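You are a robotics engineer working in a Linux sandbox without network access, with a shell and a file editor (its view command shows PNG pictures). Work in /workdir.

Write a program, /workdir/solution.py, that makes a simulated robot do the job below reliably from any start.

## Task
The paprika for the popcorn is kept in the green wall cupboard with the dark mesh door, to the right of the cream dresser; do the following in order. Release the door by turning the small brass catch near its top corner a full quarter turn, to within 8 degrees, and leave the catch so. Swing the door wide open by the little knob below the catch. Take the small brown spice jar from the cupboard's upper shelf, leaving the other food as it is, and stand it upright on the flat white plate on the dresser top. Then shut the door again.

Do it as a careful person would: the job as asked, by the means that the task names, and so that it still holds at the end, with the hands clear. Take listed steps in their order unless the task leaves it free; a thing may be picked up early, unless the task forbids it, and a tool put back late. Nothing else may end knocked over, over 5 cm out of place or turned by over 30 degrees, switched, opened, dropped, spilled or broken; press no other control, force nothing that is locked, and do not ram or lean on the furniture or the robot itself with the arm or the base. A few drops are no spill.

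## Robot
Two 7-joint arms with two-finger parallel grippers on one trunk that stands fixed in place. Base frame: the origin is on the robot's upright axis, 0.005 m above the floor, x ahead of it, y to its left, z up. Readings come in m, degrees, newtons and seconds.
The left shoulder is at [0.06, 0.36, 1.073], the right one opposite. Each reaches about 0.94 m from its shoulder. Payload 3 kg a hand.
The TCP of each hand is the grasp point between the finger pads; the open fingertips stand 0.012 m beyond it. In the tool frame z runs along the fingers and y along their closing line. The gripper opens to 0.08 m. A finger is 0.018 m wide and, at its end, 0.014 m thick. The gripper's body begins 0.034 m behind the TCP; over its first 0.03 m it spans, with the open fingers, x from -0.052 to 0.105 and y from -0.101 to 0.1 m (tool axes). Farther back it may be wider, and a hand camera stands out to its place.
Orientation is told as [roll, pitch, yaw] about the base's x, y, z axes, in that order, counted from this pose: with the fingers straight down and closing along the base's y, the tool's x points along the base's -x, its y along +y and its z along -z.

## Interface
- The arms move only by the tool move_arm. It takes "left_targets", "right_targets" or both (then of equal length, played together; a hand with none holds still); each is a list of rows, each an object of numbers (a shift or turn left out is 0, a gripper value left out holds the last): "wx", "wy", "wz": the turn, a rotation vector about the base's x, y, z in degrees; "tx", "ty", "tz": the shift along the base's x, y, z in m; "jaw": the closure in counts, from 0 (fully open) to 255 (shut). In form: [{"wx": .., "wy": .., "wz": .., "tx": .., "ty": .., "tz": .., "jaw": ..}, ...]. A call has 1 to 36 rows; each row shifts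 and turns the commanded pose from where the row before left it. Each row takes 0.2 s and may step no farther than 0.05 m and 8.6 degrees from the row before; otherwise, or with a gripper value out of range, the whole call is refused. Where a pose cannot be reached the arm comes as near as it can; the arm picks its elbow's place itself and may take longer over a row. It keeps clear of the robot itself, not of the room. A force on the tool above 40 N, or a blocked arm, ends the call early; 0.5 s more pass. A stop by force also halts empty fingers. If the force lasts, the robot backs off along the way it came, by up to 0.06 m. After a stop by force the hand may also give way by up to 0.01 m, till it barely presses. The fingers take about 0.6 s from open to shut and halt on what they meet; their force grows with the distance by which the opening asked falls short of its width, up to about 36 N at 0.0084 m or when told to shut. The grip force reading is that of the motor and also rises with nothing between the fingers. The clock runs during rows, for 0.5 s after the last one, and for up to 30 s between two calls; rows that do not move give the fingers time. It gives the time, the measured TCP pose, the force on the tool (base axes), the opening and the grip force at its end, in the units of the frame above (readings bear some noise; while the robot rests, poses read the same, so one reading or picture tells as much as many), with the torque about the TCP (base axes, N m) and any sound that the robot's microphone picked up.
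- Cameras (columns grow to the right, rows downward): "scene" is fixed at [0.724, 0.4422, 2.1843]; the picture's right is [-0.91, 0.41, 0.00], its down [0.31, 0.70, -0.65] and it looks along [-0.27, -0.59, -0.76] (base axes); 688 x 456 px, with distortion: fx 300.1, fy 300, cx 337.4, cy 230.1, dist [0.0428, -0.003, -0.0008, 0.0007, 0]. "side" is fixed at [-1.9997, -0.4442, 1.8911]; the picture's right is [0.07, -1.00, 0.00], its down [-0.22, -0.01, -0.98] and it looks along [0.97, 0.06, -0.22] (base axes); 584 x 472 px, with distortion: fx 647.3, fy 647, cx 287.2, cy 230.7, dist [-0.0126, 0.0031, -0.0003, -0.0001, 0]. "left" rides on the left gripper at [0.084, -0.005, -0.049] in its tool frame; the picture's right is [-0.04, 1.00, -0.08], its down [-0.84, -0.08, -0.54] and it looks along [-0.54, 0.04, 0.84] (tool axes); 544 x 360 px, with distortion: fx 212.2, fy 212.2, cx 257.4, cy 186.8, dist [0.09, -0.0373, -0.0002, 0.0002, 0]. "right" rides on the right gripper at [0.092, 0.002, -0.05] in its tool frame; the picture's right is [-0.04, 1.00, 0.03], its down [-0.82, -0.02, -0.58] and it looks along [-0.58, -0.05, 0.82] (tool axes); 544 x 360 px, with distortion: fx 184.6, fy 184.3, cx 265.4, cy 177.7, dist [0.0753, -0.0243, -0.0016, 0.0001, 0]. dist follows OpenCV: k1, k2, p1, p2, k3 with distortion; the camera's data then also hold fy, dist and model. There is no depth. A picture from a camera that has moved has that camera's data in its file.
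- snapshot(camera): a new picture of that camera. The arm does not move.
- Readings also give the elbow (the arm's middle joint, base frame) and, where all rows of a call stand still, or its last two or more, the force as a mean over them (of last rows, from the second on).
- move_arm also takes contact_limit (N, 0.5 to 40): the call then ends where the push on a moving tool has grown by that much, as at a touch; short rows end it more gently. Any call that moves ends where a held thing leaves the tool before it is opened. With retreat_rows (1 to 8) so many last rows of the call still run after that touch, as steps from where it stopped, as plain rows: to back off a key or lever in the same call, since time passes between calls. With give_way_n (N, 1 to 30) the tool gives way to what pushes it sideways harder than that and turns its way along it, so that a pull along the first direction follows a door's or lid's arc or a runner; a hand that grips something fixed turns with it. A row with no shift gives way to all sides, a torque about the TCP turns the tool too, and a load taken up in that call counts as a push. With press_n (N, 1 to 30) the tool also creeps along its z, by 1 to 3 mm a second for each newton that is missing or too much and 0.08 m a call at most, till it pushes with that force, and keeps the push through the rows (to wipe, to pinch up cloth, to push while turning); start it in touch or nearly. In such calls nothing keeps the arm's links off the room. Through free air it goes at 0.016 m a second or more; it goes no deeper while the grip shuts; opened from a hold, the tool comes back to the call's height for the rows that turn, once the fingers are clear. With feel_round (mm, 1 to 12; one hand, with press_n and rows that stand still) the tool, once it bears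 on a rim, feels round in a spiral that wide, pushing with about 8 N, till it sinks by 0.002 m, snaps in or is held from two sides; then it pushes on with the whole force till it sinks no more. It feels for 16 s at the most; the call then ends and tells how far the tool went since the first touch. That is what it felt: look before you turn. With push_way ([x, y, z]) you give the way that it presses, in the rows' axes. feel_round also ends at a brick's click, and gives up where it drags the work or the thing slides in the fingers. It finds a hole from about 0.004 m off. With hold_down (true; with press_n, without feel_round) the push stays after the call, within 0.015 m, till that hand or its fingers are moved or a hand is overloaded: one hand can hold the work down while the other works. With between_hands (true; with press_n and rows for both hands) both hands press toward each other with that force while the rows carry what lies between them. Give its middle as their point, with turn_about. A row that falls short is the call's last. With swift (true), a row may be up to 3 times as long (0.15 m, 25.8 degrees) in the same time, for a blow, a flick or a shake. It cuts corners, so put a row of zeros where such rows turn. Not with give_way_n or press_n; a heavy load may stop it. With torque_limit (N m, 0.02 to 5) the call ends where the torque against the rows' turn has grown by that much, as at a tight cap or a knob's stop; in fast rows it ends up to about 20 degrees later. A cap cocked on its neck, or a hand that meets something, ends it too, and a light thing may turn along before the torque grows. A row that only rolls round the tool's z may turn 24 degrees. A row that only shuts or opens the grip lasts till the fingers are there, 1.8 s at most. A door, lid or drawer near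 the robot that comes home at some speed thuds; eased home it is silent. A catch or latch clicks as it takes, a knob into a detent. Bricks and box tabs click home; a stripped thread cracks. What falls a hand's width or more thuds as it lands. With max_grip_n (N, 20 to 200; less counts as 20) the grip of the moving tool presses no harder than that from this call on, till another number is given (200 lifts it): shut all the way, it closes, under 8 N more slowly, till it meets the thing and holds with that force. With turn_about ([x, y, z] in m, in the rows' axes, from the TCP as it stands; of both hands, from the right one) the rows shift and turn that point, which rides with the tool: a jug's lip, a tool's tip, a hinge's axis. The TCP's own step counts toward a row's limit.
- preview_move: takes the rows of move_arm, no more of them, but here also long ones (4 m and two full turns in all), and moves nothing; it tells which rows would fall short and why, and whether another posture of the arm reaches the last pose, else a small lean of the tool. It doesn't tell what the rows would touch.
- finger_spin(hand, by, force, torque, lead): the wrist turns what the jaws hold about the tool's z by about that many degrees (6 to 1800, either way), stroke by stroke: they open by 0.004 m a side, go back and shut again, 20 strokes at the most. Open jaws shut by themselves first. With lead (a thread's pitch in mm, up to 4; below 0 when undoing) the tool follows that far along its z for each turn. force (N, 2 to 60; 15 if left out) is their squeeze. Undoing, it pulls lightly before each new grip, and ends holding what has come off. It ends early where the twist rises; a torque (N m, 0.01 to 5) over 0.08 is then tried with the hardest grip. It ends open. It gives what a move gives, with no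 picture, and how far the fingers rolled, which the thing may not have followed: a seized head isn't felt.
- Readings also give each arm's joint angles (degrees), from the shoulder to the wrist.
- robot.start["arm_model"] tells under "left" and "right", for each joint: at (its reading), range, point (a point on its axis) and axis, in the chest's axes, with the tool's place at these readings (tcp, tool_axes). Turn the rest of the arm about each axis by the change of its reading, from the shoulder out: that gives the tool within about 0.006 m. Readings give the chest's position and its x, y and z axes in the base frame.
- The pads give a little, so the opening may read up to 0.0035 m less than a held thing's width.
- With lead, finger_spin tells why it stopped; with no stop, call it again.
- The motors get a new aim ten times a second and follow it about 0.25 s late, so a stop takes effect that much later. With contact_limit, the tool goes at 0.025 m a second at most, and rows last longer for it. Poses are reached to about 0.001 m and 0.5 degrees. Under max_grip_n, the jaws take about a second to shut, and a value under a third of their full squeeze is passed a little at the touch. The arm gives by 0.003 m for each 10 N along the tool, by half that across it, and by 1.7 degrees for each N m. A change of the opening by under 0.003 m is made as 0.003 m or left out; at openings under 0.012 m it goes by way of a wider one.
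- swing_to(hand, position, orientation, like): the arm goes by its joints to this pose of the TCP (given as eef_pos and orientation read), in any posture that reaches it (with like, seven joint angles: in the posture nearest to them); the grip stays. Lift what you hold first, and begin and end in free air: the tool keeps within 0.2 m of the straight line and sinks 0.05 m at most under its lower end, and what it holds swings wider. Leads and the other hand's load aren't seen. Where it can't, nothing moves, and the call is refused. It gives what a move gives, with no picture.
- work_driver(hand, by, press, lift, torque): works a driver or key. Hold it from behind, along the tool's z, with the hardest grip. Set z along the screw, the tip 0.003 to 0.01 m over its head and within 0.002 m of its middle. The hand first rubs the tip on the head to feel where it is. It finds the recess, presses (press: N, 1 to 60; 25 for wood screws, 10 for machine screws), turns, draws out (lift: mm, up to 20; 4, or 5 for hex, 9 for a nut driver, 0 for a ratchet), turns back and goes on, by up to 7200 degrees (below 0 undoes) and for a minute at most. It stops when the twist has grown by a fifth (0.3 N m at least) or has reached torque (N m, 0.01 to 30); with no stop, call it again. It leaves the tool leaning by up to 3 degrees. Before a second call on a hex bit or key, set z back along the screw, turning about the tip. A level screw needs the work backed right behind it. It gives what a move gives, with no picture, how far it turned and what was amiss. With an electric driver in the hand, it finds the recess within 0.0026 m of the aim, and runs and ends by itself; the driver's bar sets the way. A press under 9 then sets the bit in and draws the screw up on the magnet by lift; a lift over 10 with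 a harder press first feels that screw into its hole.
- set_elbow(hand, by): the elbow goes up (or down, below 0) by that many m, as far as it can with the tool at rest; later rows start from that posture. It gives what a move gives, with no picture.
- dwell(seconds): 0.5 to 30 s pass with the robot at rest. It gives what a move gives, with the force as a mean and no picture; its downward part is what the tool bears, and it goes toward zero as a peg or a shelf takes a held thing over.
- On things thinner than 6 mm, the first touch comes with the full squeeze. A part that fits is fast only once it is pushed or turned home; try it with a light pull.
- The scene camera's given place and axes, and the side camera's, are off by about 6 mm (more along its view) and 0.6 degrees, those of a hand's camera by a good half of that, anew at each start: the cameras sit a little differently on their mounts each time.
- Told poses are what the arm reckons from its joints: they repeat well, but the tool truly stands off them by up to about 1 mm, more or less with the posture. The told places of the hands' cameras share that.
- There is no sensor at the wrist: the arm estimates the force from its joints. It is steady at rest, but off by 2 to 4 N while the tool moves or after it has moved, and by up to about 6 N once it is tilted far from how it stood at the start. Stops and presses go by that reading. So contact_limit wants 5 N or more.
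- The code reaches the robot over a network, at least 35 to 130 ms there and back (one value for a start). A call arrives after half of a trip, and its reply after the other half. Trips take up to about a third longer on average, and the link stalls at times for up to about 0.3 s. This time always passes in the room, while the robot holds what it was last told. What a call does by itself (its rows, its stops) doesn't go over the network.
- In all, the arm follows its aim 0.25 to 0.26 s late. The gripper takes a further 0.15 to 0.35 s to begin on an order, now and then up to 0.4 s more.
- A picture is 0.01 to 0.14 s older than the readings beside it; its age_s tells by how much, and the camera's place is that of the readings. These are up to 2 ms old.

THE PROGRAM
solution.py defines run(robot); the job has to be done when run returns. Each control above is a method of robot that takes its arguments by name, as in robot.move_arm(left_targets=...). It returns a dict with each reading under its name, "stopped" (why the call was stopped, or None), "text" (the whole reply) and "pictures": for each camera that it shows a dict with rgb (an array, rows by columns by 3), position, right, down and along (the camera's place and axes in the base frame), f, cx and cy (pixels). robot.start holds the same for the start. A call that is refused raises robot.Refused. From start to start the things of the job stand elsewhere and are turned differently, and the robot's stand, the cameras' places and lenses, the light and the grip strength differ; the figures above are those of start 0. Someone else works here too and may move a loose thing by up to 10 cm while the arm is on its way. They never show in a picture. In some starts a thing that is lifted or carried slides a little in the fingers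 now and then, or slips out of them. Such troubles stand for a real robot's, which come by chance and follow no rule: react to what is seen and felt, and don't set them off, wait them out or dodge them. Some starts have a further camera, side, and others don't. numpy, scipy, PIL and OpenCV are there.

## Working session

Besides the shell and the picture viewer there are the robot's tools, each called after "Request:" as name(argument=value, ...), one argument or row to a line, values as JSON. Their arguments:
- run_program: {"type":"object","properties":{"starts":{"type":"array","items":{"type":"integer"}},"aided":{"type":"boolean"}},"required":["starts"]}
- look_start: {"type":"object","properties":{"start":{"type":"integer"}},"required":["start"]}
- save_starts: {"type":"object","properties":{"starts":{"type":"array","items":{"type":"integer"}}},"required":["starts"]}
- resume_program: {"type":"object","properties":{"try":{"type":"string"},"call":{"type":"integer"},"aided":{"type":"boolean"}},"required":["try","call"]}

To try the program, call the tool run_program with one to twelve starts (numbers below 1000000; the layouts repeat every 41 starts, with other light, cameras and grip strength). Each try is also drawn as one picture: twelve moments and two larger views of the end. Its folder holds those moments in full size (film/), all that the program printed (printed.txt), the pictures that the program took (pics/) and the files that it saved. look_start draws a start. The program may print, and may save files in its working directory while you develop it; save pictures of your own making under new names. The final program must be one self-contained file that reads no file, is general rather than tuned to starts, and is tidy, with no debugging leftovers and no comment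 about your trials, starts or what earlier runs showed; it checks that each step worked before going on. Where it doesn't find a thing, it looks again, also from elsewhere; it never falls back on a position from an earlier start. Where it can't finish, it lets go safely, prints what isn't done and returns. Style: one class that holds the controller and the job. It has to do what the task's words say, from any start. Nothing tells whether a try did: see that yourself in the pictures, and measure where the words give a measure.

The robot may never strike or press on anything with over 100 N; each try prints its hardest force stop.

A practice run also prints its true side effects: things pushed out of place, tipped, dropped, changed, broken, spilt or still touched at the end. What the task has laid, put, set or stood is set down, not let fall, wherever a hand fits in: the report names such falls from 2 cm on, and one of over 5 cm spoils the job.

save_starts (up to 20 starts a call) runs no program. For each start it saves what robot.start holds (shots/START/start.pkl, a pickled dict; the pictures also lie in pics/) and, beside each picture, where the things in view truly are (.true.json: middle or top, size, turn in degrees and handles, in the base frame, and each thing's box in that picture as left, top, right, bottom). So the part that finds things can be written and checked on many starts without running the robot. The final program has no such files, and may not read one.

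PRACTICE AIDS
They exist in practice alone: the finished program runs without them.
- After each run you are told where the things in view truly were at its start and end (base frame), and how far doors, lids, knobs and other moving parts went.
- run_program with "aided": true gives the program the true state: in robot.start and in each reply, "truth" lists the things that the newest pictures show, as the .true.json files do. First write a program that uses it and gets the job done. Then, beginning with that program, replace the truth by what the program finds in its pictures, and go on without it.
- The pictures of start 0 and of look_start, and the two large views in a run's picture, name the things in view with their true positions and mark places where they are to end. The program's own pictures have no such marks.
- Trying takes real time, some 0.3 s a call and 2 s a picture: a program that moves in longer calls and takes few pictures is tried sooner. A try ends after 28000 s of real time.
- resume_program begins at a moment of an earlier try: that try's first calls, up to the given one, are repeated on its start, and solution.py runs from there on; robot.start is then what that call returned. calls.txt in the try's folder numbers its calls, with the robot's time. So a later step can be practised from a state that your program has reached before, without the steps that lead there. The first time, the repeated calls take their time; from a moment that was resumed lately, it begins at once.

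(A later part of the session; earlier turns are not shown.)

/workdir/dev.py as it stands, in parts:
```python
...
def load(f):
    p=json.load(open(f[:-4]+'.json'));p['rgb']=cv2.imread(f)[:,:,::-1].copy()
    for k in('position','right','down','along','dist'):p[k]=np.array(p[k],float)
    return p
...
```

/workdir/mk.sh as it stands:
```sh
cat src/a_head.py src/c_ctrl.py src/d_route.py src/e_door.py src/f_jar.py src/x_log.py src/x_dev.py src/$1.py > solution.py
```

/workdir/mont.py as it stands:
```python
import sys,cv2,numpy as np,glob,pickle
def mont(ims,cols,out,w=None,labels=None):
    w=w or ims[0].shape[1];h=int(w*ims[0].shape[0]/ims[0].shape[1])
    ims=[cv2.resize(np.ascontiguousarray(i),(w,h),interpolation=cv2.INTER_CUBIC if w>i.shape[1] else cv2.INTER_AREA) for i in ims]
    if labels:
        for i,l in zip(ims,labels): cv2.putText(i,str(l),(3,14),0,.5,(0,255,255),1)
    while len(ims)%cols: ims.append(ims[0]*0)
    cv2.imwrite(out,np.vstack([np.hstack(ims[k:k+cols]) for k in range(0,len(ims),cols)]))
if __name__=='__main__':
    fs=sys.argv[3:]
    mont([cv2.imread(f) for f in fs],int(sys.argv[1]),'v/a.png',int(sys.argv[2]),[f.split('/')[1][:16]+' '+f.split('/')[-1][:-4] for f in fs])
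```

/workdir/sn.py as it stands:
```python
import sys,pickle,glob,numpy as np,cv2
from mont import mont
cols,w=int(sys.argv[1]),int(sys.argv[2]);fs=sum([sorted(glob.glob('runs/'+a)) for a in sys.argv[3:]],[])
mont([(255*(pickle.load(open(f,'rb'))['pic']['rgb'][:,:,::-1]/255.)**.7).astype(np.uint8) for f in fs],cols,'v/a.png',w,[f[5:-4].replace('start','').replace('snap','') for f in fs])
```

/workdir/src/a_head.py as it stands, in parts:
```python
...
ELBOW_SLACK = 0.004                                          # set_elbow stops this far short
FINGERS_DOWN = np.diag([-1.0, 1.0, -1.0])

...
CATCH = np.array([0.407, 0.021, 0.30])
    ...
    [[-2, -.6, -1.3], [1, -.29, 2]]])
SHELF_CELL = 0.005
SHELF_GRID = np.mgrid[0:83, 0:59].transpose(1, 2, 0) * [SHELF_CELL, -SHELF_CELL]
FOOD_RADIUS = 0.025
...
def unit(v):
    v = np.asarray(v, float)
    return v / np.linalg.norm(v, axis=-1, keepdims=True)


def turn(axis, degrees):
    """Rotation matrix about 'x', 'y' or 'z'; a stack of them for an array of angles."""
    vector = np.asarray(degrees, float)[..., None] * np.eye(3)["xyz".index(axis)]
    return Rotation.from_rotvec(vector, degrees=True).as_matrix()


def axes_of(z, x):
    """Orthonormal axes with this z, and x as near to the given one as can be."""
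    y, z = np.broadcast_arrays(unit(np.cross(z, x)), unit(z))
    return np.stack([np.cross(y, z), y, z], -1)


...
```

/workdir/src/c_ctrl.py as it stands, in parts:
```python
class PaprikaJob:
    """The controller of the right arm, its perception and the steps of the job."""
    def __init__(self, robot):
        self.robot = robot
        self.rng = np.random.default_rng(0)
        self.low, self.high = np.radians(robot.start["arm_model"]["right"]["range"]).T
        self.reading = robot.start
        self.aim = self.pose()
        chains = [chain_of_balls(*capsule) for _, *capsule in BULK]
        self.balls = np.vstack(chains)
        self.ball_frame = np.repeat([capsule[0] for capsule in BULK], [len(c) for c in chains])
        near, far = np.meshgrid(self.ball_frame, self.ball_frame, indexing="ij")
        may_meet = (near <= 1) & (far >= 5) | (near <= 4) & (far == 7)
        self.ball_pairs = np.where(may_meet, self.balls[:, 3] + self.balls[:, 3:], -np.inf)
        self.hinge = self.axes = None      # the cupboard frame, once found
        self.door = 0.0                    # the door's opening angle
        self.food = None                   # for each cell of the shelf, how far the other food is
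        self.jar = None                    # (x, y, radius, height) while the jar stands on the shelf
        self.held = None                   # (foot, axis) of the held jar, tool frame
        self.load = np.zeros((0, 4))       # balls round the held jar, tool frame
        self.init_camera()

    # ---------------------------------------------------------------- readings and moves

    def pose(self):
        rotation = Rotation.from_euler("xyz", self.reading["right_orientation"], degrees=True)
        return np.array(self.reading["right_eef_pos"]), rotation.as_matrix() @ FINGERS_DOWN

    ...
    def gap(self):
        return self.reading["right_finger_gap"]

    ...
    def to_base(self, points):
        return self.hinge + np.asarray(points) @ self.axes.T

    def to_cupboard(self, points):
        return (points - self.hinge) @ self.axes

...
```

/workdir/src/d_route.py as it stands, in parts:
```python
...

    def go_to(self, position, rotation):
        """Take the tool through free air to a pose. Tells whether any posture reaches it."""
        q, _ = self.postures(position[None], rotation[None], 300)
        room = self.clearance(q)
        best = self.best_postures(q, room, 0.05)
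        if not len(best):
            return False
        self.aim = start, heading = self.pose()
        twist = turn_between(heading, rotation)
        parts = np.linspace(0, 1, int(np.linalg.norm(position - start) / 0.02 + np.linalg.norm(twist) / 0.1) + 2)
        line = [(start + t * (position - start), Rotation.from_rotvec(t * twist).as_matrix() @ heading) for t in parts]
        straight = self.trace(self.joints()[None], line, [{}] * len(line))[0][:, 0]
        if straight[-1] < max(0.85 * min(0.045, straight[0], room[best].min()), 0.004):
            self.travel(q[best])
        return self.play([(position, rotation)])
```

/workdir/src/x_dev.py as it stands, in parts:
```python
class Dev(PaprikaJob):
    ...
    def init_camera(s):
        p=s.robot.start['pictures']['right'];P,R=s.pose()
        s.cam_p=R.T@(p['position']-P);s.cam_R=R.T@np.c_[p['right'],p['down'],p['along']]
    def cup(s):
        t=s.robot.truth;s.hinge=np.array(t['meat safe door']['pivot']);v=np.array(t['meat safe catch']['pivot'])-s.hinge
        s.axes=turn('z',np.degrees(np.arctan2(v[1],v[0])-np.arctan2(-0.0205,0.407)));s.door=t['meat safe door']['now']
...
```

View /workdir/v/a.png

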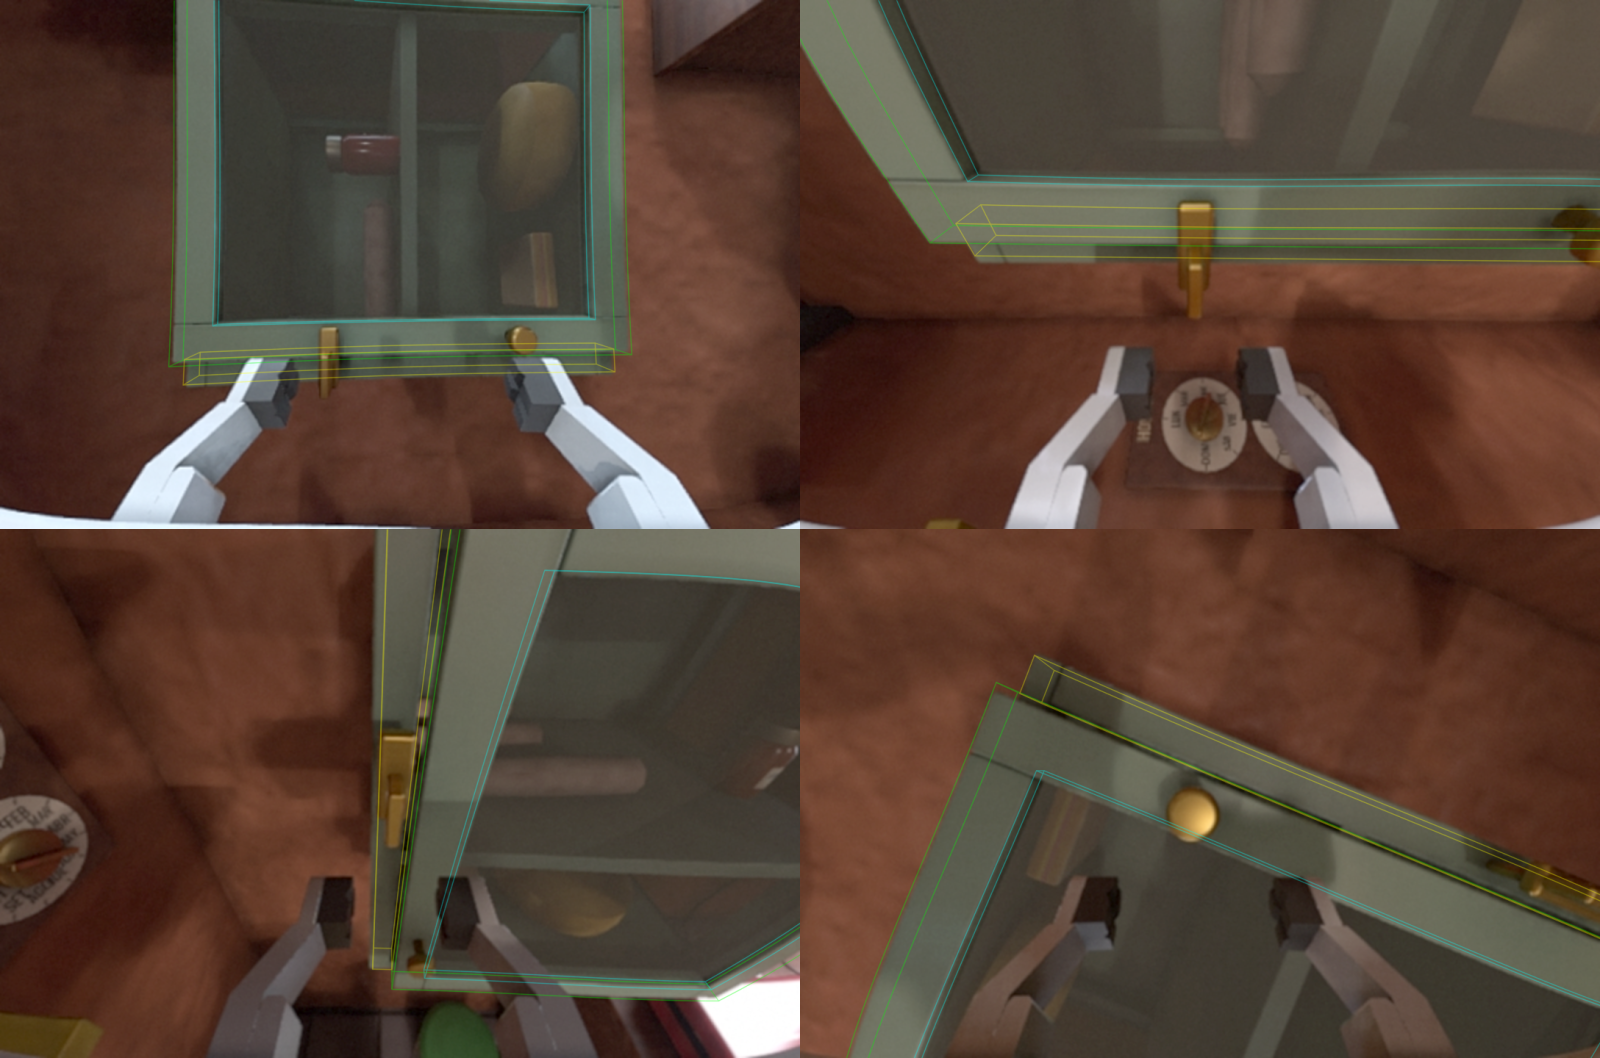

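```bash
cd /workdir && cat > src/b_pic.py <<'E'


# A view is a picture's dict with its colours as floats and its camera's axes as a matrix.

def project(view, points):
    """Pixels of base-frame points, and whether each lies in the picture."""
    local = (points - view["position"]) @ view["axes"]
    x, y = np.moveaxis(local[..., :2] / np.maximum(local[..., 2:], 1e-4), -1, 0)
    k1, k2, p1, p2, k3 = view["dist"]
    r = x * x + y * y
    bulge = 1 + r * (k1 + r * (k2 + r * k3))
    u = view["cx"] + view["f"] * (x * bulge + 2 * p1 * x * y + p2 * (r + 2 * x * x))
    v = view["cy"] + view["fy"] * (y * bulge + 2 * p2 * x * y + p1 * (r + 2 * y * y))
    rows, columns = view["rgb"].shape[:2]
    unfolded = (r < 12) & (1 + r * (3 * k1 + 5 * k2 * r) > 0.3)
    return np.stack([u, v], -1), unfolded & (u > 2) & (v > 2) & (u < columns - 3) & (v < rows - 3)


def past_hand(view, points):
    """Whether the camera sees each point past its own hand's fingers and palm."""
    position, rotation, gap = view["hand"]
    eye, local = (view["position"] - position) @ rotation, (points - position) @ rotation
    clear = np.ones(points.shape[:-1], bool)
    for face in (0.012, -0.012):
        share = (eye[0] - face) / np.maximum(eye[0] - local[..., 0], 1e-6)
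        _, y, z = np.moveaxis(eye + share[..., None] * (local - eye), -1, 0)
        out = np.abs(y) - gap / 2
        finger = (z < 0.016) & (out > -0.003) & (out < 0.028 - 0.6 * z)
        clear &= (share > 1) | ~(finger | (z < -0.022))
    return clear


def sample(image, pixels):
    return ndimage.map_coordinates(image, [pixels[..., 1], pixels[..., 0]], order=1, mode="nearest")


def tone(view, weights, blur):
    """A mix of the logarithms of red, green and blue; shade doesn't change it if the weights sum to 0."""
    return np.log(cv2.GaussianBlur(view["rgb"], (0, 0), blur) + 3) @ np.float32(weights)


def find_edge(view, image, line, inward, reach):
    """Where the image falls most steeply across a line of points, looking so many pixels each way.

    Gives the pixels found, the line's normals there, and each point's weight.
    """
    pixels, seen = project(view, line)
    along = unit(np.gradient(pixels, axis=0) + 1e-9)
    normals = along[:, ::-1] * [1, -1]
    normals *= np.sign(((project(view, line + 0.002 * inward)[0] - pixels) * normals).sum(1))[:, None]
    offsets = np.arange(-reach, reach + 0.01, 0.1)
    across = pixels[:, None] + offsets[:, None] * normals[:, None]
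    profile = np.mean([sample(image, across + k * along[:, None]) for k in range(-3, 4)], 0)
    slope = ndimage.gaussian_filter1d(profile, 8, axis=1, order=1, mode="nearest")
    best = slope.argmax(1)
    seen &= past_hand(view, line) & (best > 4) & (best < len(offsets) - 5)
    return pixels + offsets[best, None] * normals, normals, seen * np.clip(slope.max(1) / 0.3, 0, 1)
E
cat > src/g_see.py <<'E'

    # ---------------------------------------------------------------- looking

    def look(self, hand="right"):
        view = dict(self.robot.snapshot(camera=hand)["pictures"][hand])
        view.setdefault("fy", view["f"])
        view.setdefault("dist", np.zeros(5))
        view["rgb"] = np.asarray(view["rgb"], np.float32)
        view["told"] = np.array(view["position"]), np.column_stack([view["right"], view["down"], view["along"]])
        view["hand"] = *self.pose(hand), self.reading[hand + "_finger_gap"]
        return self.mounted(view, self.mount if hand == "right" else np.zeros(6))

    @staticmethod
    def mounted(view, mount):
        """The view with its camera shifted and turned on its bracket by so much."""
        position, axes = view["told"]
        return {**view, "position": position + axes @ mount[:3],
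                "axes": axes @ Rotation.from_rotvec(mount[3:]).as_matrix()}

    def look_from(self, eye, target, up=(0, 0, 1)):
        """Bring the hand's camera to a place and look at another. Gives a list of one view, or of none."""
        heading = axes_of(target - eye, up) @ turn("z", 90) @ self.camera[1].T
        rotation = axes_of(heading[:, 2], heading[:, 0])
        return [self.look()] if self.go_to(eye - rotation @ self.camera[0], rotation) else []

    def best_of(self, score, low, high, count):
        """The row of numbers between low and high that scores best, and its score."""
        rows = self.rng.uniform(low, high, (count, len(low)))
        scores = np.concatenate([score(part) for part in np.array_split(rows, count // 1000 + 1)])
        for spread in np.geomspace(0.05, 0.002, 25):
            best = np.argsort(-scores)[:30]
            first, second, third = rows[self.rng.choice(best, (3, 120))]
            jitter = self.rng.normal(0, spread, first.shape) * np.subtract(high, low)
            young = np.clip(first + self.rng.random((120, 1)) * (jitter + second - third), low, high)
            rows, scores = np.vstack([rows[best], young]), np.r_[scores[best], score(young)]
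        return rows[scores.argmax()], scores.max()

    # ---------------------------------------------------------------- finding the cupboard

    def spot_door(self, view):
        """Search a view for the shut door: a green frame, lighter than its mesh and than the wall."""
        green, light = tone(view, (-1, 1, 0), 1.0), tone(view, (0, 1, 0), 1.0)
        lines = np.linspace(FRAME_EDGES[:, 0], FRAME_EDGES[:, 1], 10, axis=1)
        pairs = lines + np.multiply.outer([0.011, -0.011], FRAME_EDGES[:, 2:])

        def score(places):
            points = np.einsum("nij,pekj->pekni", turn("z", places[:, 3]), pairs) + places[:, :3]
            pixels, seen = project(view, points)
            greener, lighter = (np.subtract(*sample(image, pixels)) for image in (green, light))
            step = np.vstack([np.minimum(greener, lighter + 0.3)[:4], lighter[4:]])
            return (np.tanh(step / 0.25) * seen.all(0)).mean((0, 1))

        return self.best_of(score, [-0.05, -1.05, 1.12, -20], [0.6, -0.6, 1.28, 20], 30000)

    def fit_cupboard(self, views):
        """Fit the cupboard's place, and how the camera sits on its bracket, to the shut door's edges.

        Gives the share of the edges' points that agree with the fit.
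        """
        def misses(x):
            shifted = [self.mounted(view, x[4:]) for view in views]
            found = [(project(shifted[k], x[:3] + line @ turn("z", x[3]).T)[0] - pixels) * normals * weight[:, None]
                     for k, line, pixels, normals, weight in edges]
            return np.vstack(found).sum(1)

        def residuals(x):
            miss = misses(x)
            return np.r_[miss / (1 + (miss / (0.15 * reach)) ** 2) ** 0.4, x[4:] / MOUNT_PLAY]

        fit = np.r_[self.hinge, np.degrees(np.arctan2(self.axes[1, 0], self.axes[0, 0])), self.mount]
        for reach in (8, 5, 3):
            edges = []
            for k, view in enumerate(self.mounted(view, self.mount) for view in views):
                paint = view["rgb"] @ np.float32([-0.5, 1, 0])
                for number, (start, end, inward) in enumerate(FRAME_EDGES):
                    flank_shows = (self.to_cupboard(view["position"]) - start) @ inward < 0
                    if number >= 4 or not flank_shows:
                        line = np.linspace(start, end, 24) - [0, MESH_DEPTH * flank_shows, 0]
                        edges.append((k, line, *find_edge(view, paint, self.to_base(line), self.axes @ inward, reach)))
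            fit = optimize.least_squares(residuals, fit, x_scale="jac", max_nfev=12).x
            self.hinge, self.axes, self.mount = fit[:3], turn("z", fit[3]), fit[4:]
        used = np.concatenate([edge[-1] for edge in edges]) > 0.5
        self.dbg=edges,misses(fit)
        return np.sum(used & (np.abs(misses(fit)) < 1)) / max(used.sum(), 100)
E
python - <<'E'
s=open('src/a_head.py').read()
s=s.replace('''SHELF_CELL = 0.005
''','''# The shut door's outline against the wall, then against its mesh: (start, end, way into the green).
FRAME_EDGES = np.array([
    [[0, 0, .02], [0, 0, .42], [1, 0, 0]], [[.416, -.02, .02], [.416, -.02, .42], [-1, 0, 0]],
    [[.02, 0, 0], [.37, 0, 0], [0, 0, 1]], [[.02, 0, .44], [.37, 0, .44], [0, 0, -1]],
    [[.035, 0, .05], [.035, 0, .39], [-1, 0, 0]], [[.357, 0, .05], [.357, 0, .39], [1, 0, 0]],
    [[.05, 0, .035], [.342, 0, .035], [0, 0, -1]], [[.05, 0, .405], [.342, 0, .405], [0, 0, 1]]])
MESH_DEPTH = 0.003
SHELF_CELL = 0.005
''').replace('''FINGERS_DOWN = ''','''MOUNT_PLAY = np.array([.003, .003, .004, .006, .006, .006])  # how far the hand's camera may sit off
FINGERS_DOWN = ''',1)
open('src/a_head.py','w').write(s)
s=open('src/c_ctrl.py').read()
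s=s.replace('''        self.init_camera()
''','''        picture, (position, rotation) = robot.start["pictures"]["right"], self.pose()
        self.camera = ((picture["position"] - position) @ rotation,
                       rotation.T @ np.column_stack([picture["right"], picture["down"], picture["along"]]))
        self.mount = np.zeros(6)           # the camera's shift and turn from where it is told to be
''').replace('''    def pose(self):
        rotation = Rotation.from_euler("xyz", self.reading["right_orientation"], degrees=True)
        return np.array(self.reading["right_eef_pos"])''','''    def pose(self, hand="right"):
        rotation = Rotation.from_euler("xyz", self.reading[hand + "_orientation"], degrees=True)
        return np.array(self.reading[hand + "_eef_pos"])''')
open('src/c_ctrl.py','w').write(s)
E
echo 'cat src/a_head.py src/b_pic.py src/c_ctrl.py src/d_route.py src/g_see.py src/e_door.py src/f_jar.py src/x_log.py src/x_dev.py src/$1.py > solution.py' > mk.sh; sh mk.sh x_t5
cat > off.py <<'E'
import solution as M, numpy as np, pickle, glob, time, sys, re
from solution import *
from dev import cup
class Replay:
    def __init__(s,i): s.start=pickle.load(open(f'shots/{i%41}/start.pkl','rb'))
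    def snapshot(s,camera): return dict(pictures={camera:s.pic})
def job(run):
    i=int(run.split('start')[1].strip('/'));j=M.PaprikaJob(Replay(i));j.true=cup(i%41);j.run_=run;return j
def files(j,tags): return sorted(glob.glob(f'{j.run_}/snap*[{tags}].pkl'))
def view(j,f,hand='right'):
    d=pickle.load(open(f,'rb'));j.robot.pic=d['pic'];j.reading=d['s'];j.aim=j.pose();v=j.look(hand);v['truth']=d['truth'];v['file']=f;return v
def locate(j,fs):
    vs=[view(j,f) for f in fs];p,sc=j.spot_door(vs[0]);j.hinge,j.axes,j.mount=p[:3],turn('z',p[3]),np.zeros(6);j.sc=sc
    j.fit_cupboard(vs[:1]);return j.fit_cupboard(vs)
def err(j):
    h,C=j.true;return np.r_[(j.hinge-h)@C*1000,(j.to_base(CATCH)-h-C@CATCH)@C*1000].round(1)
E
cat > p1.py <<'E'
from off import *
for run in sorted(glob.glob('runs/01[45]_start*')):
    j=job(run);V=files(j,'V');A=files(j,'A');C=files(j,'C');t=time.time()
    for name,fs in(('V',V),('VA',V+A[:1]),('all',V+A[:2]+C)):
        q=locate(j,fs);print(run[5:],name,round(j.sc,2),round(q,2),err(j),(j.mount*1000).round(1))
E
export OMP_NUM_THREADS=1 OPENBLAS_NUM_THREADS=1; time python p1.py
```

```text
014_start0 V 0.93 0.72 [-2.6  0.2  0.6 -2.7  1.3  0.6] [ 0.3 -0.4 -2.2 -3.2  0.4  1. ]
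014_start0 VA 0.93 0.71 [-3.2 -3.4 -1.  -3.4 -0.8 -1. ] [ 2.8 -1.1  0.5 -4.9 -2.5  1.3]
014_start0 all 0.93 0.69 [-2.1  0.7  0.7 -2.2  2.2  0.7] [ 1.3 -0.5 -3.3 -4.2 -1.9  0.3]
014_start2 V 0.98 0.69 [-1.7 -0.3  0.1 -2.   5.1  0.1] [-0.5 -1.  -0.  -0.   5.1 -0.7]
014_start2 VA 0.98 0.73 [-1.8 -1.9 -0.7 -2.2  4.9 -0.7] [-0.3 -0.2  1.   0.9  4.7 -2.3]
014_start2 all 0.98 0.69 [-0.1  2.3 -0.2 -0.3  5.2 -0.2] [-1.4 -0.  -1.9  0.4  4.  -2.7]
015_start1 V 0.99 0.76 [-0.9 -6.3 -1.2 -1.4  2.5 -1.2] [ 1.3 -1.3  1.   1.5  2.8  0.9]
015_start1 VA 0.99 0.77 [-0.6 -7.7 -2.4 -1.2  2.4 -2.4] [ 1.2 -0.7  2.   1.   1.7  0.4]
015_start1 all 0.99 0.76 [-0.  -5.7 -0.3 -0.4  1.1 -0.3] [ 0.3 -1.   0.9  3.7  3.4  0.1]
015_start13 V 0.96 0.8 [ 0.3 -5.   2.5  0.   0.1  2.5] [-1.6 -0.1  6.7 -0.6  3.3 -4.2]
015_start13 VA 0.95 0.79 [ 3.1 -5.6  4.3  2.7  0.8  4.3] [-3.3 -2.2  6.5 -0.8  1.1 -5.8]
015_start13 all 0.96 0.74 [ 2.5 -7.5  1.   1.9  1.3  1. ] [-1.9 -0.2  8.5 -2.4 -1.3 -7.7]
015_start19 V 0.99 0.71 [-1.8 -0.   0.1 -1.9  1.7  0.1] [ 0.4  3.7  5.1 -0.6  5.2  2.4]
015_start19 VA 0.99 0.68 [-1.7  0.6  0.3 -1.7  2.   0.3] [-0.6  4.1  4.7  0.3  7.   2.8]
015_start19 all 0.99 0.64 [1.2 1.6 1.3 1.2 0.2 1.3] [ 1.6  2.   5.2 -1.  -1.1 -0.1]
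015_start3 V 0.99 0.77 [-7.3 -9.2 -0.8 -8.1  1.8 -0.8] [-0.7  0.5  0.9 -4.3 -1.   2.4]
015_start3 VA 0.99 0.78 [ -3.6 -11.3  -0.9  -4.5   2.1  -0.9] [-3.6 -0.8  2.5 -5.7 -2.5  2. ]
015_start3 all 0.99 0.68 [-6.  -4.1  1.4 -6.  -5.2  1.4] [-0.8 -1.  -0.1 -3.  -0.7  2.3]
015_start4 V 1.0 0.76 [-1.8 -2.7 -1.1 -2.   1.1 -1.1] [ 0.8  0.2 -2.1 -7.3  4.1  4.8]
015_start4 VA 1.0 0.72 [-2.  -7.1  0.4 -2.7  3.8  0.4] [ 0.2 -1.1 -2.7 -7.5  2.3  2.1]
015_start4 all 1.0 0.67 [ 1.1 -0.8 -0.1  1.   0.7 -0.1] [ 1.2 -1.1 -2.1 -7.9  0.6  0.8]
015_start6 V 0.99 0.69 [-2.5 -1.7 -0.6 -2.8  3.2 -0.6] [ 1.2 -1.  -0.8 -5.1  5.   5.2]
015_start6 VA 0.99 0.68 [-1.9 -1.2  0.2 -2.2  4.6  0.2] [-0.5 -1.  -1.8 -4.2  6.2  4.9]
015_start6 all 0.99 0.65 [0.4 0.3 0.7 0.3 3.  0.7] [-1.  -2.3 -1.3 -5.2  4.8  4.1]
015_start7 V 0.95 0.81 [ 1.4 -0.4  4.7  1.4 -1.2  4.7] [-2.1  2.6 -3.4 -2.  -0.6 -1.3]
015_start7 VA 0.95 0.8 [-1.  -0.2  3.4 -0.9 -1.7  3.4] [-0.6  3.7 -3.2 -2.7  1.4  0.3]
015_start7 all 0.95 0.77 [ 0.4 -4.3 -0.9  0.2  0.1 -0.9] [-1.   6.   1.3 -4.3 -1.   0. ]
015_start9 V 0.93 0.75 [-1.7 -2.5  3.7 -1.9  1.7  3.7] [-2.7  0.2  8.7 -1.7  1.7 -2.6]
015_start9 VA 0.93 0.76 [-1.3 -2.6  2.4 -1.5  1.4  2.4] [-3.5  1.4  9.4 -1.1  3.1 -3.8]
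015_start9 all 0.94 0.68 [-1.6 -2.   2.4 -1.8  2.6  2.4] [ 0.3  3.8  8.5  2.7 -5.4 -4.9]
real	0m48.154s
user	0m44.518s
sys	0m3.450s
```

```bash
cd /workdir && cat > p2.py <<'E'
from off import *
from mont import mont
ims=[]
for run in ['runs/015_start3','runs/015_start6']:
    j=job(run);V=files(j,'V');A=files(j,'A');C=files(j,'C');fs=V[:2]+A[:1]
    locate(j,fs);edges,miss=j.dbg
    for k,f in enumerate(fs):
        v=view(j,f);im=cv2.resize((255*(v['rgb'][:,:,::-1]/255.)**.7).astype(np.uint8),None,fx=3,fy=3,interpolation=cv2.INTER_CUBIC);n=0
        for kk,line,px,nr,w in edges:
            if kk==k:
                for p,ww,m in zip(px,w,miss[n:]):
                    if ww>0: cv2.circle(im,tuple(((p+.5)*3).astype(int).tolist()),2,(0,255,0) if abs(m)<1 else (0,0,255),-1)
            n+=len(line)
        ims.append(im[:900,400:1400])
mont(ims,3,'v/a.png',600)
E
python p2.py
```

```text
(no output)
```

View /workdir/v/a.png

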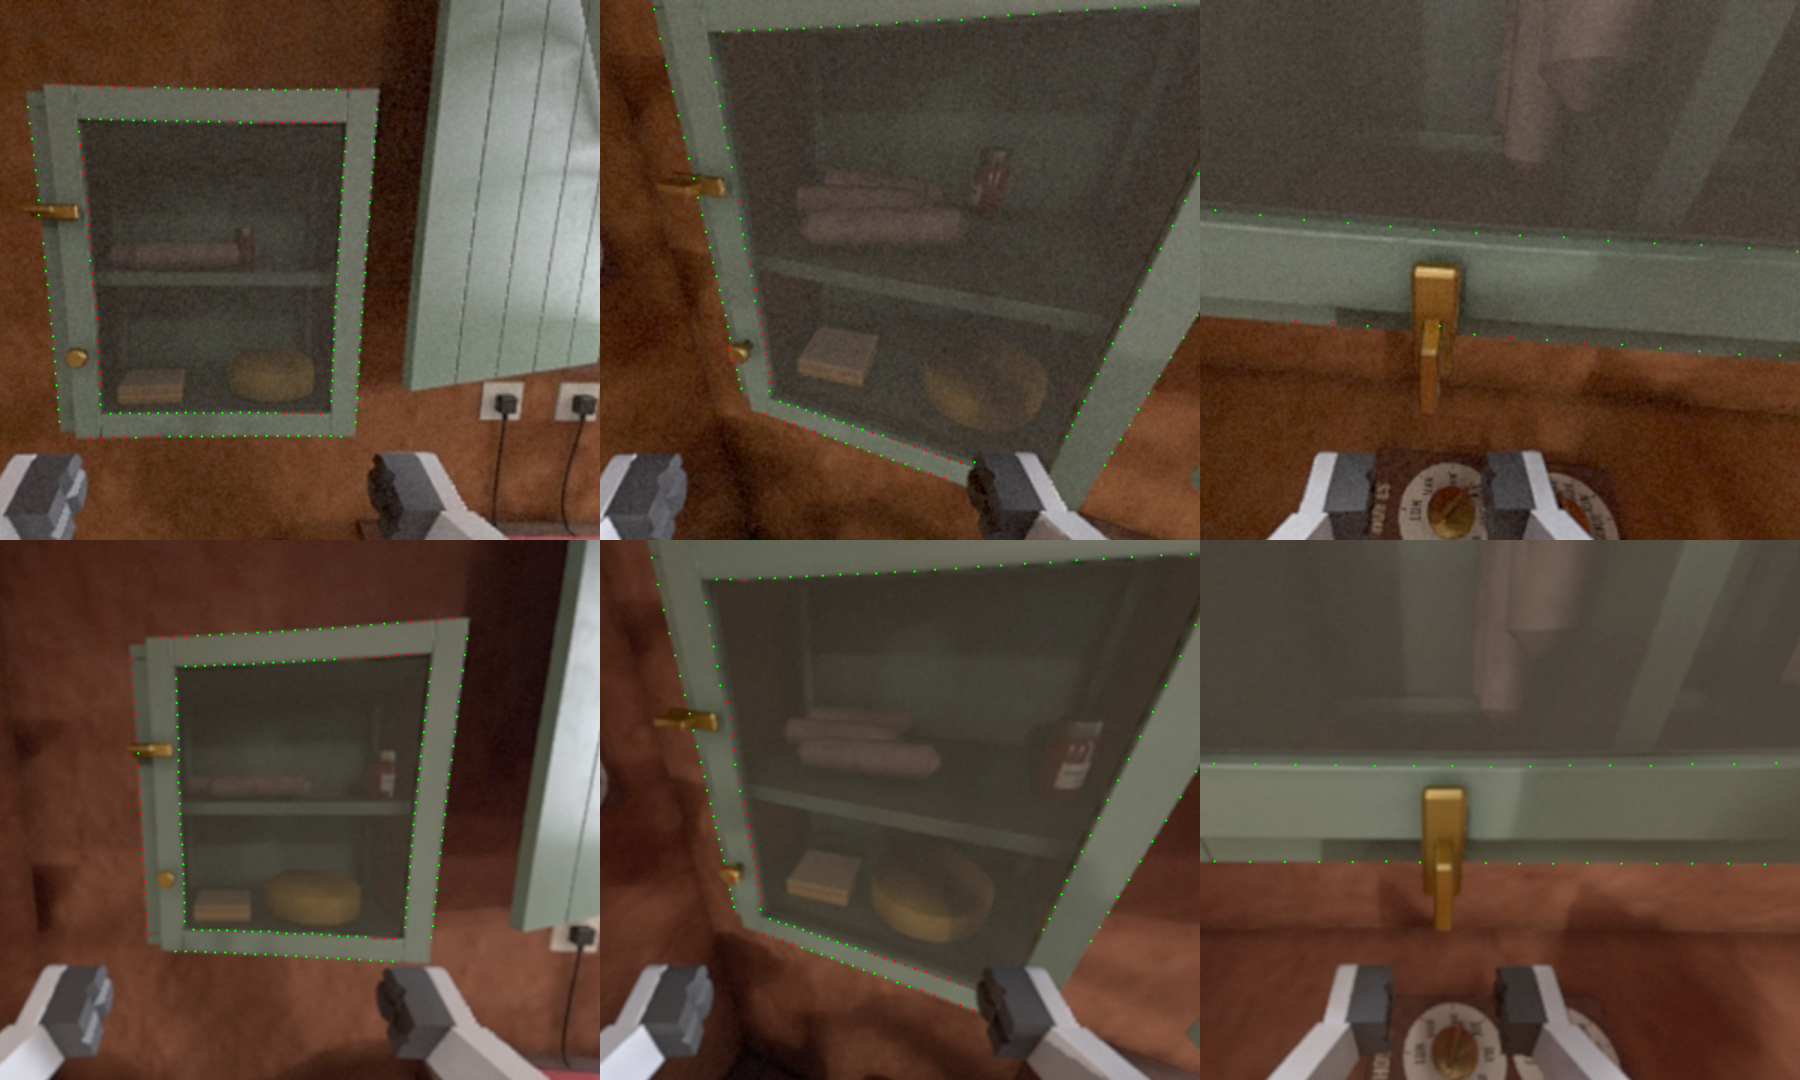

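```bash
cd /workdir && cat > p3.py <<'E'
from off import *
# calibrate silhouettes with true cupboard pose
E=np.array([FRAME_EDGES[0],FRAME_EDGES[1],FRAME_EDGES[2],FRAME_EDGES[3],[[.392,0,.02],[.392,0,.42],[-1,0,0]],FRAME_EDGES[5]])
data=[]
for run in sorted(glob.glob('runs/01[45]_start*')):
    j=job(run);V=files(j,'V');A=files(j,'A');C=files(j,'C');fs=V+A[:2]+C+files(j,'Z');locate(j,fs);j.hinge,j.axes=j.true
    vs=[view(j,f) for f in fs];data.append([j,vs,np.r_[j.mount,0,0,0,0,0,0,0]])
off=np.zeros(len(E))
for reach in(6,3,3):
    J=[];R=[]
    for D in data:
        j,vs,x=D;ed=[]
        def cam(v,x):
            v=j.mounted(v,x[:6]);v['f']=v['f']*(1+x[10]);v['fy']=v['fy']*(1+x[10]);v['cx']=v['cx']+x[11];v['cy']=v['cy']+x[12];return v
        W=lambda P,x:j.to_base(P@turn('z',x[9]).T+x[6:9])
        for k,v in enumerate(vs):
            v=cam(v,x);e=j.to_cupboard(v['position']);paint=v['rgb']@np.float32([-.5,1,0])
            shown=(.416-e[0])/(e[1]+.02)-(.392-e[0])/e[1]
            for n,(a,b,i) in enumerate(E):
                if (e-a)@i<0 or n==1 and shown<.02 or n==4 and shown>0: continue
                L=np.linspace(a,b,40);ed.append((k,n,L,*find_edge(v,paint,W(L-off[n]*i,x),j.axes@i,reach)))
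        def res(x,off):
            c=[cam(v,x) for v in vs];m=np.concatenate([((project(c[k],W(L-off[n]*E[n,2],x))[0]-p)*nr).sum(1)*w for k,n,L,p,nr,w in ed])
            return np.r_[m/(1+(m/.5)**2)**.4,x/np.r_[MOUNT_PLAY,.0005,.0005,.0005,.08,INTR*.005,INTR,INTR]]
        INTR=float(sys.argv[1])
        s=optimize.least_squares(lambda y:np.r_[res(y[:13],y[13:]),(y[13:]-off)/.001],np.r_[x,off],x_scale='jac',max_nfev=15);D[2]=s.x[:13];R.append(s.x[13:])
        m=s.fun[:-19];m=m[m!=0]
        if reach==3: print(j.run_[5:],(s.x[:9]*1000).round(1),s.x[9:13].round(3),(s.x[13:]*1000).round(1),np.median(np.abs(m)).round(2))
    off=np.median(R,0);print('off',off*1000)
E
export OMP_NUM_THREADS=1 OPENBLAS_NUM_THREADS=1; python p3.py .001 | tail -11 > /tmp/a & python p3.py 1 | tail -11; wait; cat /tmp/a
```

```text
014_start0 [ 0.9 -1.1 -2.4 -2.8 -5.8 -1.   0.1 -0.5  0.1] [-0.073  0.003 -0.692 -0.13 ] [-0.1  3.  -1.5 -0.6  0.   2.3] 0.11
014_start2 [-0.3 -1.2  1.1 -0.5  2.9 -3.7  0.1 -0.6 -0.1] [-0.001  0.001 -0.363  0.409] [-0.1  2.8 -1.1 -0.9  0.   2.2] 0.14
015_start1 [ 2.7 -0.7 -1.4  2.8  2.5  0.7 -0.3 -0.4  0.2] [-0.066 -0.001  0.077  0.554] [ 0.5  3.2 -1.5 -0.3 -1.   2.7] 0.11
015_start13 [-1.6  2.   4.5 -0.2  1.3 -3.9  0.5 -0.1 -0.2] [-0.018 -0.    -0.695 -0.525] [ 0.4  3.7 -0.4 -0.7  0.4  1.4] 0.13
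015_start19 [-2.1  4.   4.9  2.6  7.   3.   0.2  0.1  0. ] [-0.03   0.003 -0.188 -0.248] [ 0.6  3.6 -0.9 -0.3 -0.   2. ] 0.12
015_start3 [-3.6 -1.6 -1.9 -6.5 -4.9  1.7  0.  -0.4  0.1] [-0.053 -0.001 -0.206  0.009] [ 0.8  3.4 -1.4 -0.5  0.   2.2] 0.14
015_start4 [ 3.  -1.2 -4.1 -7.  -7.5  1.8  0.1 -0.4 -0.2] [-0.047 -0.002 -1.384 -0.427] [ 0.5  3.2 -0.9 -1.   0.   2. ] 0.17
015_start6 [-0.  -1.7 -1.7 -6.2  5.5  4.5 -0.  -0.  -0.1] [-0.027  0.001 -0.193  0.294] [ 1.   3.6 -0.5 -0.4  0.   2.4] 0.12
015_start7 [ 1.5  6.8 -1.1 -0.  -2.6 -0.6 -0.2 -0.2  0. ] [-0.046  0.001 -0.081 -0.401] [ 0.7  2.9 -1.2 -0.7  0.   2.7] 0.13
015_start9 [ 0.1  4.8  8.6  1.1 -5.8 -4.4 -0.2 -0.1  0.1] [-0.057 -0.    -0.424  0.05 ] [ 1.1  3.2 -1.3 -0.3  0.   2.6] 0.12
off [ 0.5644  3.2164 -1.1307 -0.5502  0.      2.2956]
014_start0 [ 1.  -1.3 -2.2 -3.8 -3.7 -1.   0.1 -0.5  0.1] [-0.111  0.    -0.     0.   ] [ 0.2  3.3 -1.1 -0.1  0.   2.4] 0.14
014_start2 [-0.5 -1.5  1.5  1.1  4.7 -4.   0.1 -0.8 -0.1] [-0.039  0.    -0.     0.   ] [-0.1  3.  -0.8 -0.6  0.   2.1] 0.16
015_start1 [ 2.7 -1.  -1.6  4.7  2.   0.9 -0.3 -0.5  0.2] [-0.058 -0.    -0.     0.   ] [ 0.5  3.2 -1.3 -0.2 -1.   2.6] 0.12
015_start13 [-1.2  2.2  4.8 -1.4  2.3 -4.1  0.5 -0.1 -0.2] [-0.03 -0.   -0.   -0.  ] [ 0.2  3.6 -0.8 -1.   0.5  1.4] 0.14
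015_start19 [-2.1  3.9  5.3  1.5  7.6  3.   0.2 -0.   0.1] [-0.051  0.    -0.    -0.   ] [ 0.7  3.7 -0.7  0.   0.   2. ] 0.14
015_start3 [-3.7 -1.7 -2.2 -6.7 -4.1  1.6 -0.  -0.4  0.1] [-0.068 -0.    -0.    -0.   ] [ 0.9  3.5 -1.4 -0.6  0.   2.2] 0.15
015_start4 [ 3.3 -1.5 -4.7 -9.6 -3.2  2.2  0.  -0.5 -0.2] [-0.061  0.    -0.    -0.   ] [ 0.8  3.4 -0.8 -1.3  0.   2. ] 0.21
015_start6 [-0.1 -1.9 -1.4 -5.5  6.   4.6 -0.   0.  -0.1] [-0.047  0.    -0.     0.   ] [ 1.   3.7 -0.4 -0.2  0.   2.3] 0.13
015_start7 [ 1.5  7.1 -1.1 -1.5 -2.  -0.7 -0.3 -0.1  0. ] [-0.044  0.     0.    -0.   ] [ 0.8  2.9 -1.2 -0.7  0.   2.7] 0.13
015_start9 [ 0.2  4.8  8.7  1.4 -5.  -4.4 -0.2 -0.2  0.1] [-0.071 -0.    -0.     0.   ] [ 0.9  3.2 -1.3 -0.3  0.   2.6] 0.13
off [ 0.7648  3.3322 -0.932  -0.4462  0.      2.2641]
```

```bash
cd /workdir && python - <<'E'
import re
s=open('src/a_head.py').read()
a=s.index("# The shut door's outline");b=s.index("SHELF_CELL = ")
s=s[:a]+'''# Edges as (start, end, way into the green): the shut door's outline, its mesh's, and the post beside it.
DOOR_EDGES = np.array([
    [[-.0007, 0, .02], [-.0007, 0, .42], [1, 0, 0]], [[.02, 0, .001], [.37, 0, .001], [0, 0, 1]],
    [[.02, 0, .4395], [.37, 0, .4395], [0, 0, -1]], [[.392, 0, .02], [.392, 0, .42], [-1, 0, 0]]])
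MESH_EDGES = np.array([
    [[.037, 0, .05], [.037, 0, .39], [-1, 0, 0]], [[.355, 0, .05], [.355, 0, .39], [1, 0, 0]],
    [[.05, 0, .037], [.342, 0, .037], [0, 0, -1]], [[.05, 0, .403], [.342, 0, .403], [0, 0, 1]]])
POST_EDGE = np.array([[.4193, -.02, .02], [.4193, -.02, .42], [-1, 0, 0]])
'''+s[b:]
s=s.replace('.418,','.42,').replace("[.003, .003, .004, .006","[.004, .004, .005, .006")
open('src/a_head.py','w').write(s)
s=open('src/g_see.py').read()
s=s.replace('''        lines = np.linspace(FRAME_EDGES[:, 0], FRAME_EDGES[:, 1], 10, axis=1)
        pairs = lines + np.multiply.outer([0.011, -0.011], FRAME_EDGES[:, 2:])
''','''        edges = np.array([*DOOR_EDGES[:3], POST_EDGE, *MESH_EDGES])
        pairs = np.linspace(edges[:, 0], edges[:, 1], 10, axis=1) + np.multiply.outer([0.011, -0.011], edges[:, 2:])
''')
a=s.index("                for number, (start");b=s.index("            fit = optimize")
s=s[:a]+'''                eye = self.to_cupboard(view["position"])
                post_shows = np.cross(DOOR_EDGES[3, 0] - eye, POST_EDGE[0] - eye)[2] > 0
                for start, end, inward in (*DOOR_EDGES[:3], POST_EDGE if post_shows else DOOR_EDGES[3]):
                    if (eye - start) @ inward > 0:
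                        line = np.linspace(start, end, 40)
                        edges.append((k, line, *find_edge(view, paint, self.to_base(line), self.axes @ inward, reach)))
'''+s[b:]
s=s.replace("for reach in (8, 5, 3):","for reach in (12, 6, 3):")
open('src/g_see.py','w').write(s)
E
sh mk.sh x_t5; export OMP_NUM_THREADS=1 OPENBLAS_NUM_THREADS=1; time python p1.py
```

```text
014_start0 V 0.93 0.99 [ 0.9  0.3  0.5  0.9 -0.8  0.5] [-0.4 -0.  -2.  -1.4 -1.5 -0.4]
014_start0 VA 0.93 0.99 [ 0.7 -0.6  0.2  0.7 -1.3  0.2] [ 0.6 -0.3 -1.4 -2.2 -2.9 -0.6]
014_start0 all 0.93 0.98 [ 0.3 -0.4  0.1  0.4 -1.6  0.1] [ 0.6 -1.4 -2.  -4.2 -2.3 -0.5]
014_start2 V 0.99 0.99 [ 0.6 -1.1  0.3  0.6  0.6  0.3] [-0.4 -1.6  0.7  1.1  3.1 -3.5]
014_start2 VA 0.99 0.98 [ 0.5 -1.1 -0.3  0.4 -0.6 -0.3] [-0.3 -0.6  1.6  2.6  3.9 -3. ]
014_start2 all 0.99 0.96 [ 0.2 -1.6 -0.4  0.2 -1.  -0.4] [-0.7 -1.4  1.7  0.8  4.9 -2.5]
015_start1 V 0.99 0.99 [ 1.2 -1.6  0.7  1.1 -1.   0.7] [ 2.4 -1.8 -1.   4.  -0.3 -0.5]
015_start1 VA 0.99 0.99 [-0.8 -1.2  0.  -0.8 -1.4  0. ] [ 3.8 -0.9 -1.1  4.2  1.1  0.5]
015_start1 all 0.99 0.99 [-0.4 -1.2  0.5 -0.4 -1.5  0.5] [ 2.7 -0.8 -1.2  5.3  2.4  1. ]
015_start13 V 0.96 0.99 [ 2.1 -0.3  1.3  2.2 -2.7  1.3] [-2.2  0.6  5.  -0.6  4.2 -5.4]
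015_start13 VA 0.95 0.99 [ 0.4  0.   1.2  0.5 -3.   1.2] [-1.4  1.3  4.8 -0.1  6.2 -3.9]
015_start13 all 0.95 0.97 [ 1.3 -1.1 -0.8  1.4 -2.5 -0.8] [-0.9  2.1  6.  -1.2  2.3 -5.1]
015_start19 V 0.99 0.99 [0.6 0.9 0.3 0.6 0.6 0.3] [-1.5  3.2  4.8  0.2  5.9  2.5]
015_start19 VA 1.0 0.99 [ 0.7  0.7  0.1  0.7 -0.6  0.1] [-1.8  4.1  5.7  2.   7.   2.6]
015_start19 all 1.0 0.98 [ 0.5  0.8  0.1  0.6 -0.4  0.1] [-2.   4.   5.5  2.   7.6  2.8]
015_start3 V 1.0 1.0 [-3.2 -2.5 -2.8 -3.2 -2.6 -2.8] [-1.1  1.1  0.  -6.5 -2.9  1.9]
015_start3 VA 1.0 0.99 [ 0.4 -1.9  0.4  0.4 -1.9  0.4] [-4.4 -2.1 -1.1 -6.6 -3.3  1.8]
015_start3 all 1.0 0.97 [ 0.4 -2.2  0.1  0.4 -2.1  0.1] [-3.9 -2.4 -0.8 -7.3 -4.4  1.4]
015_start4 V 1.0 0.99 [-0.  -1.6 -1.1 -0.  -1.5 -1.1] [ 0.1 -1.1 -3.8 -8.8  3.8  2.5]
015_start4 VA 1.0 0.96 [-0.1 -2.  -1.1 -0.1 -1.5 -1.1] [ 0.8 -1.4 -3.7 -9.4  2.6  2. ]
015_start4 all 1.0 0.98 [ 0.2 -3.2 -1.2  0.2 -2.9 -1.2] [  2.7  -2.6  -2.7 -11.1  -1.2   2.1]
015_start6 V 0.99 0.99 [ 0.4  0.3 -0.5  0.5 -1.9 -0.5] [ 0.3 -1.2  0.3 -3.9  5.8  5. ]
015_start6 VA 0.99 0.99 [ 0.7  1.9  0.3  0.8 -0.4  0.3] [-1.1 -1.5 -1.5 -4.2  7.3  4.8]
015_start6 all 0.99 0.98 [ 0.5  1.1 -0.2  0.5 -0.6 -0.2] [-0.  -1.9 -1.  -5.3  5.8  4.4]
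015_start7 V 0.95 0.99 [ 4.1  0.5  4.2  4.1 -1.2  4.2] [-2.8  2.9 -2.4 -1.4 -1.5 -1.8]
015_start7 VA 0.95 0.98 [-0.6  0.8  0.9 -0.5 -1.9  0.9] [ 0.4  6.5 -1.7 -1.1  1.8  0.1]
015_start7 all 0.95 0.98 [-0.6  0.1 -0.1 -0.5 -1.  -0.1] [ 1.2  6.9 -1.3 -2.  -0.9 -0.2]
015_start9 V 0.94 0.99 [ 1.9  1.   3.8  2.  -1.3  3.8] [-3.3  0.8  7.1  0.  -1.2 -3.8]
015_start9 VA 0.94 0.99 [-0.6  0.6  1.1 -0.5 -1.8  1.1] [-1.   3.5  8.1  0.2 -0.7 -3.8]
015_start9 all 0.94 0.99 [-0.1 -0.4  0.2 -0.1 -1.5  0.2] [ 0.5  4.3  9.2  0.6 -5.4 -5. ]
real	0m31.465s
user	0m28.043s
sys	0m3.408s
```

```bash
cd /workdir && python sn.py 5 320 '01[45]_start*/snap*O.pkl' '01[45]_start[0247]/snap[12]?A.pkl' '015_start[39]/snap08A.pkl' '015_start1*/snap1?A.pkl' '015_start13/snap08A.pkl' '015_start6/snap2?A.pkl'  '015_start[3479]/snap*Z.pkl' '014_start2/snap*Z.pkl'
```

```text
(no output)
```

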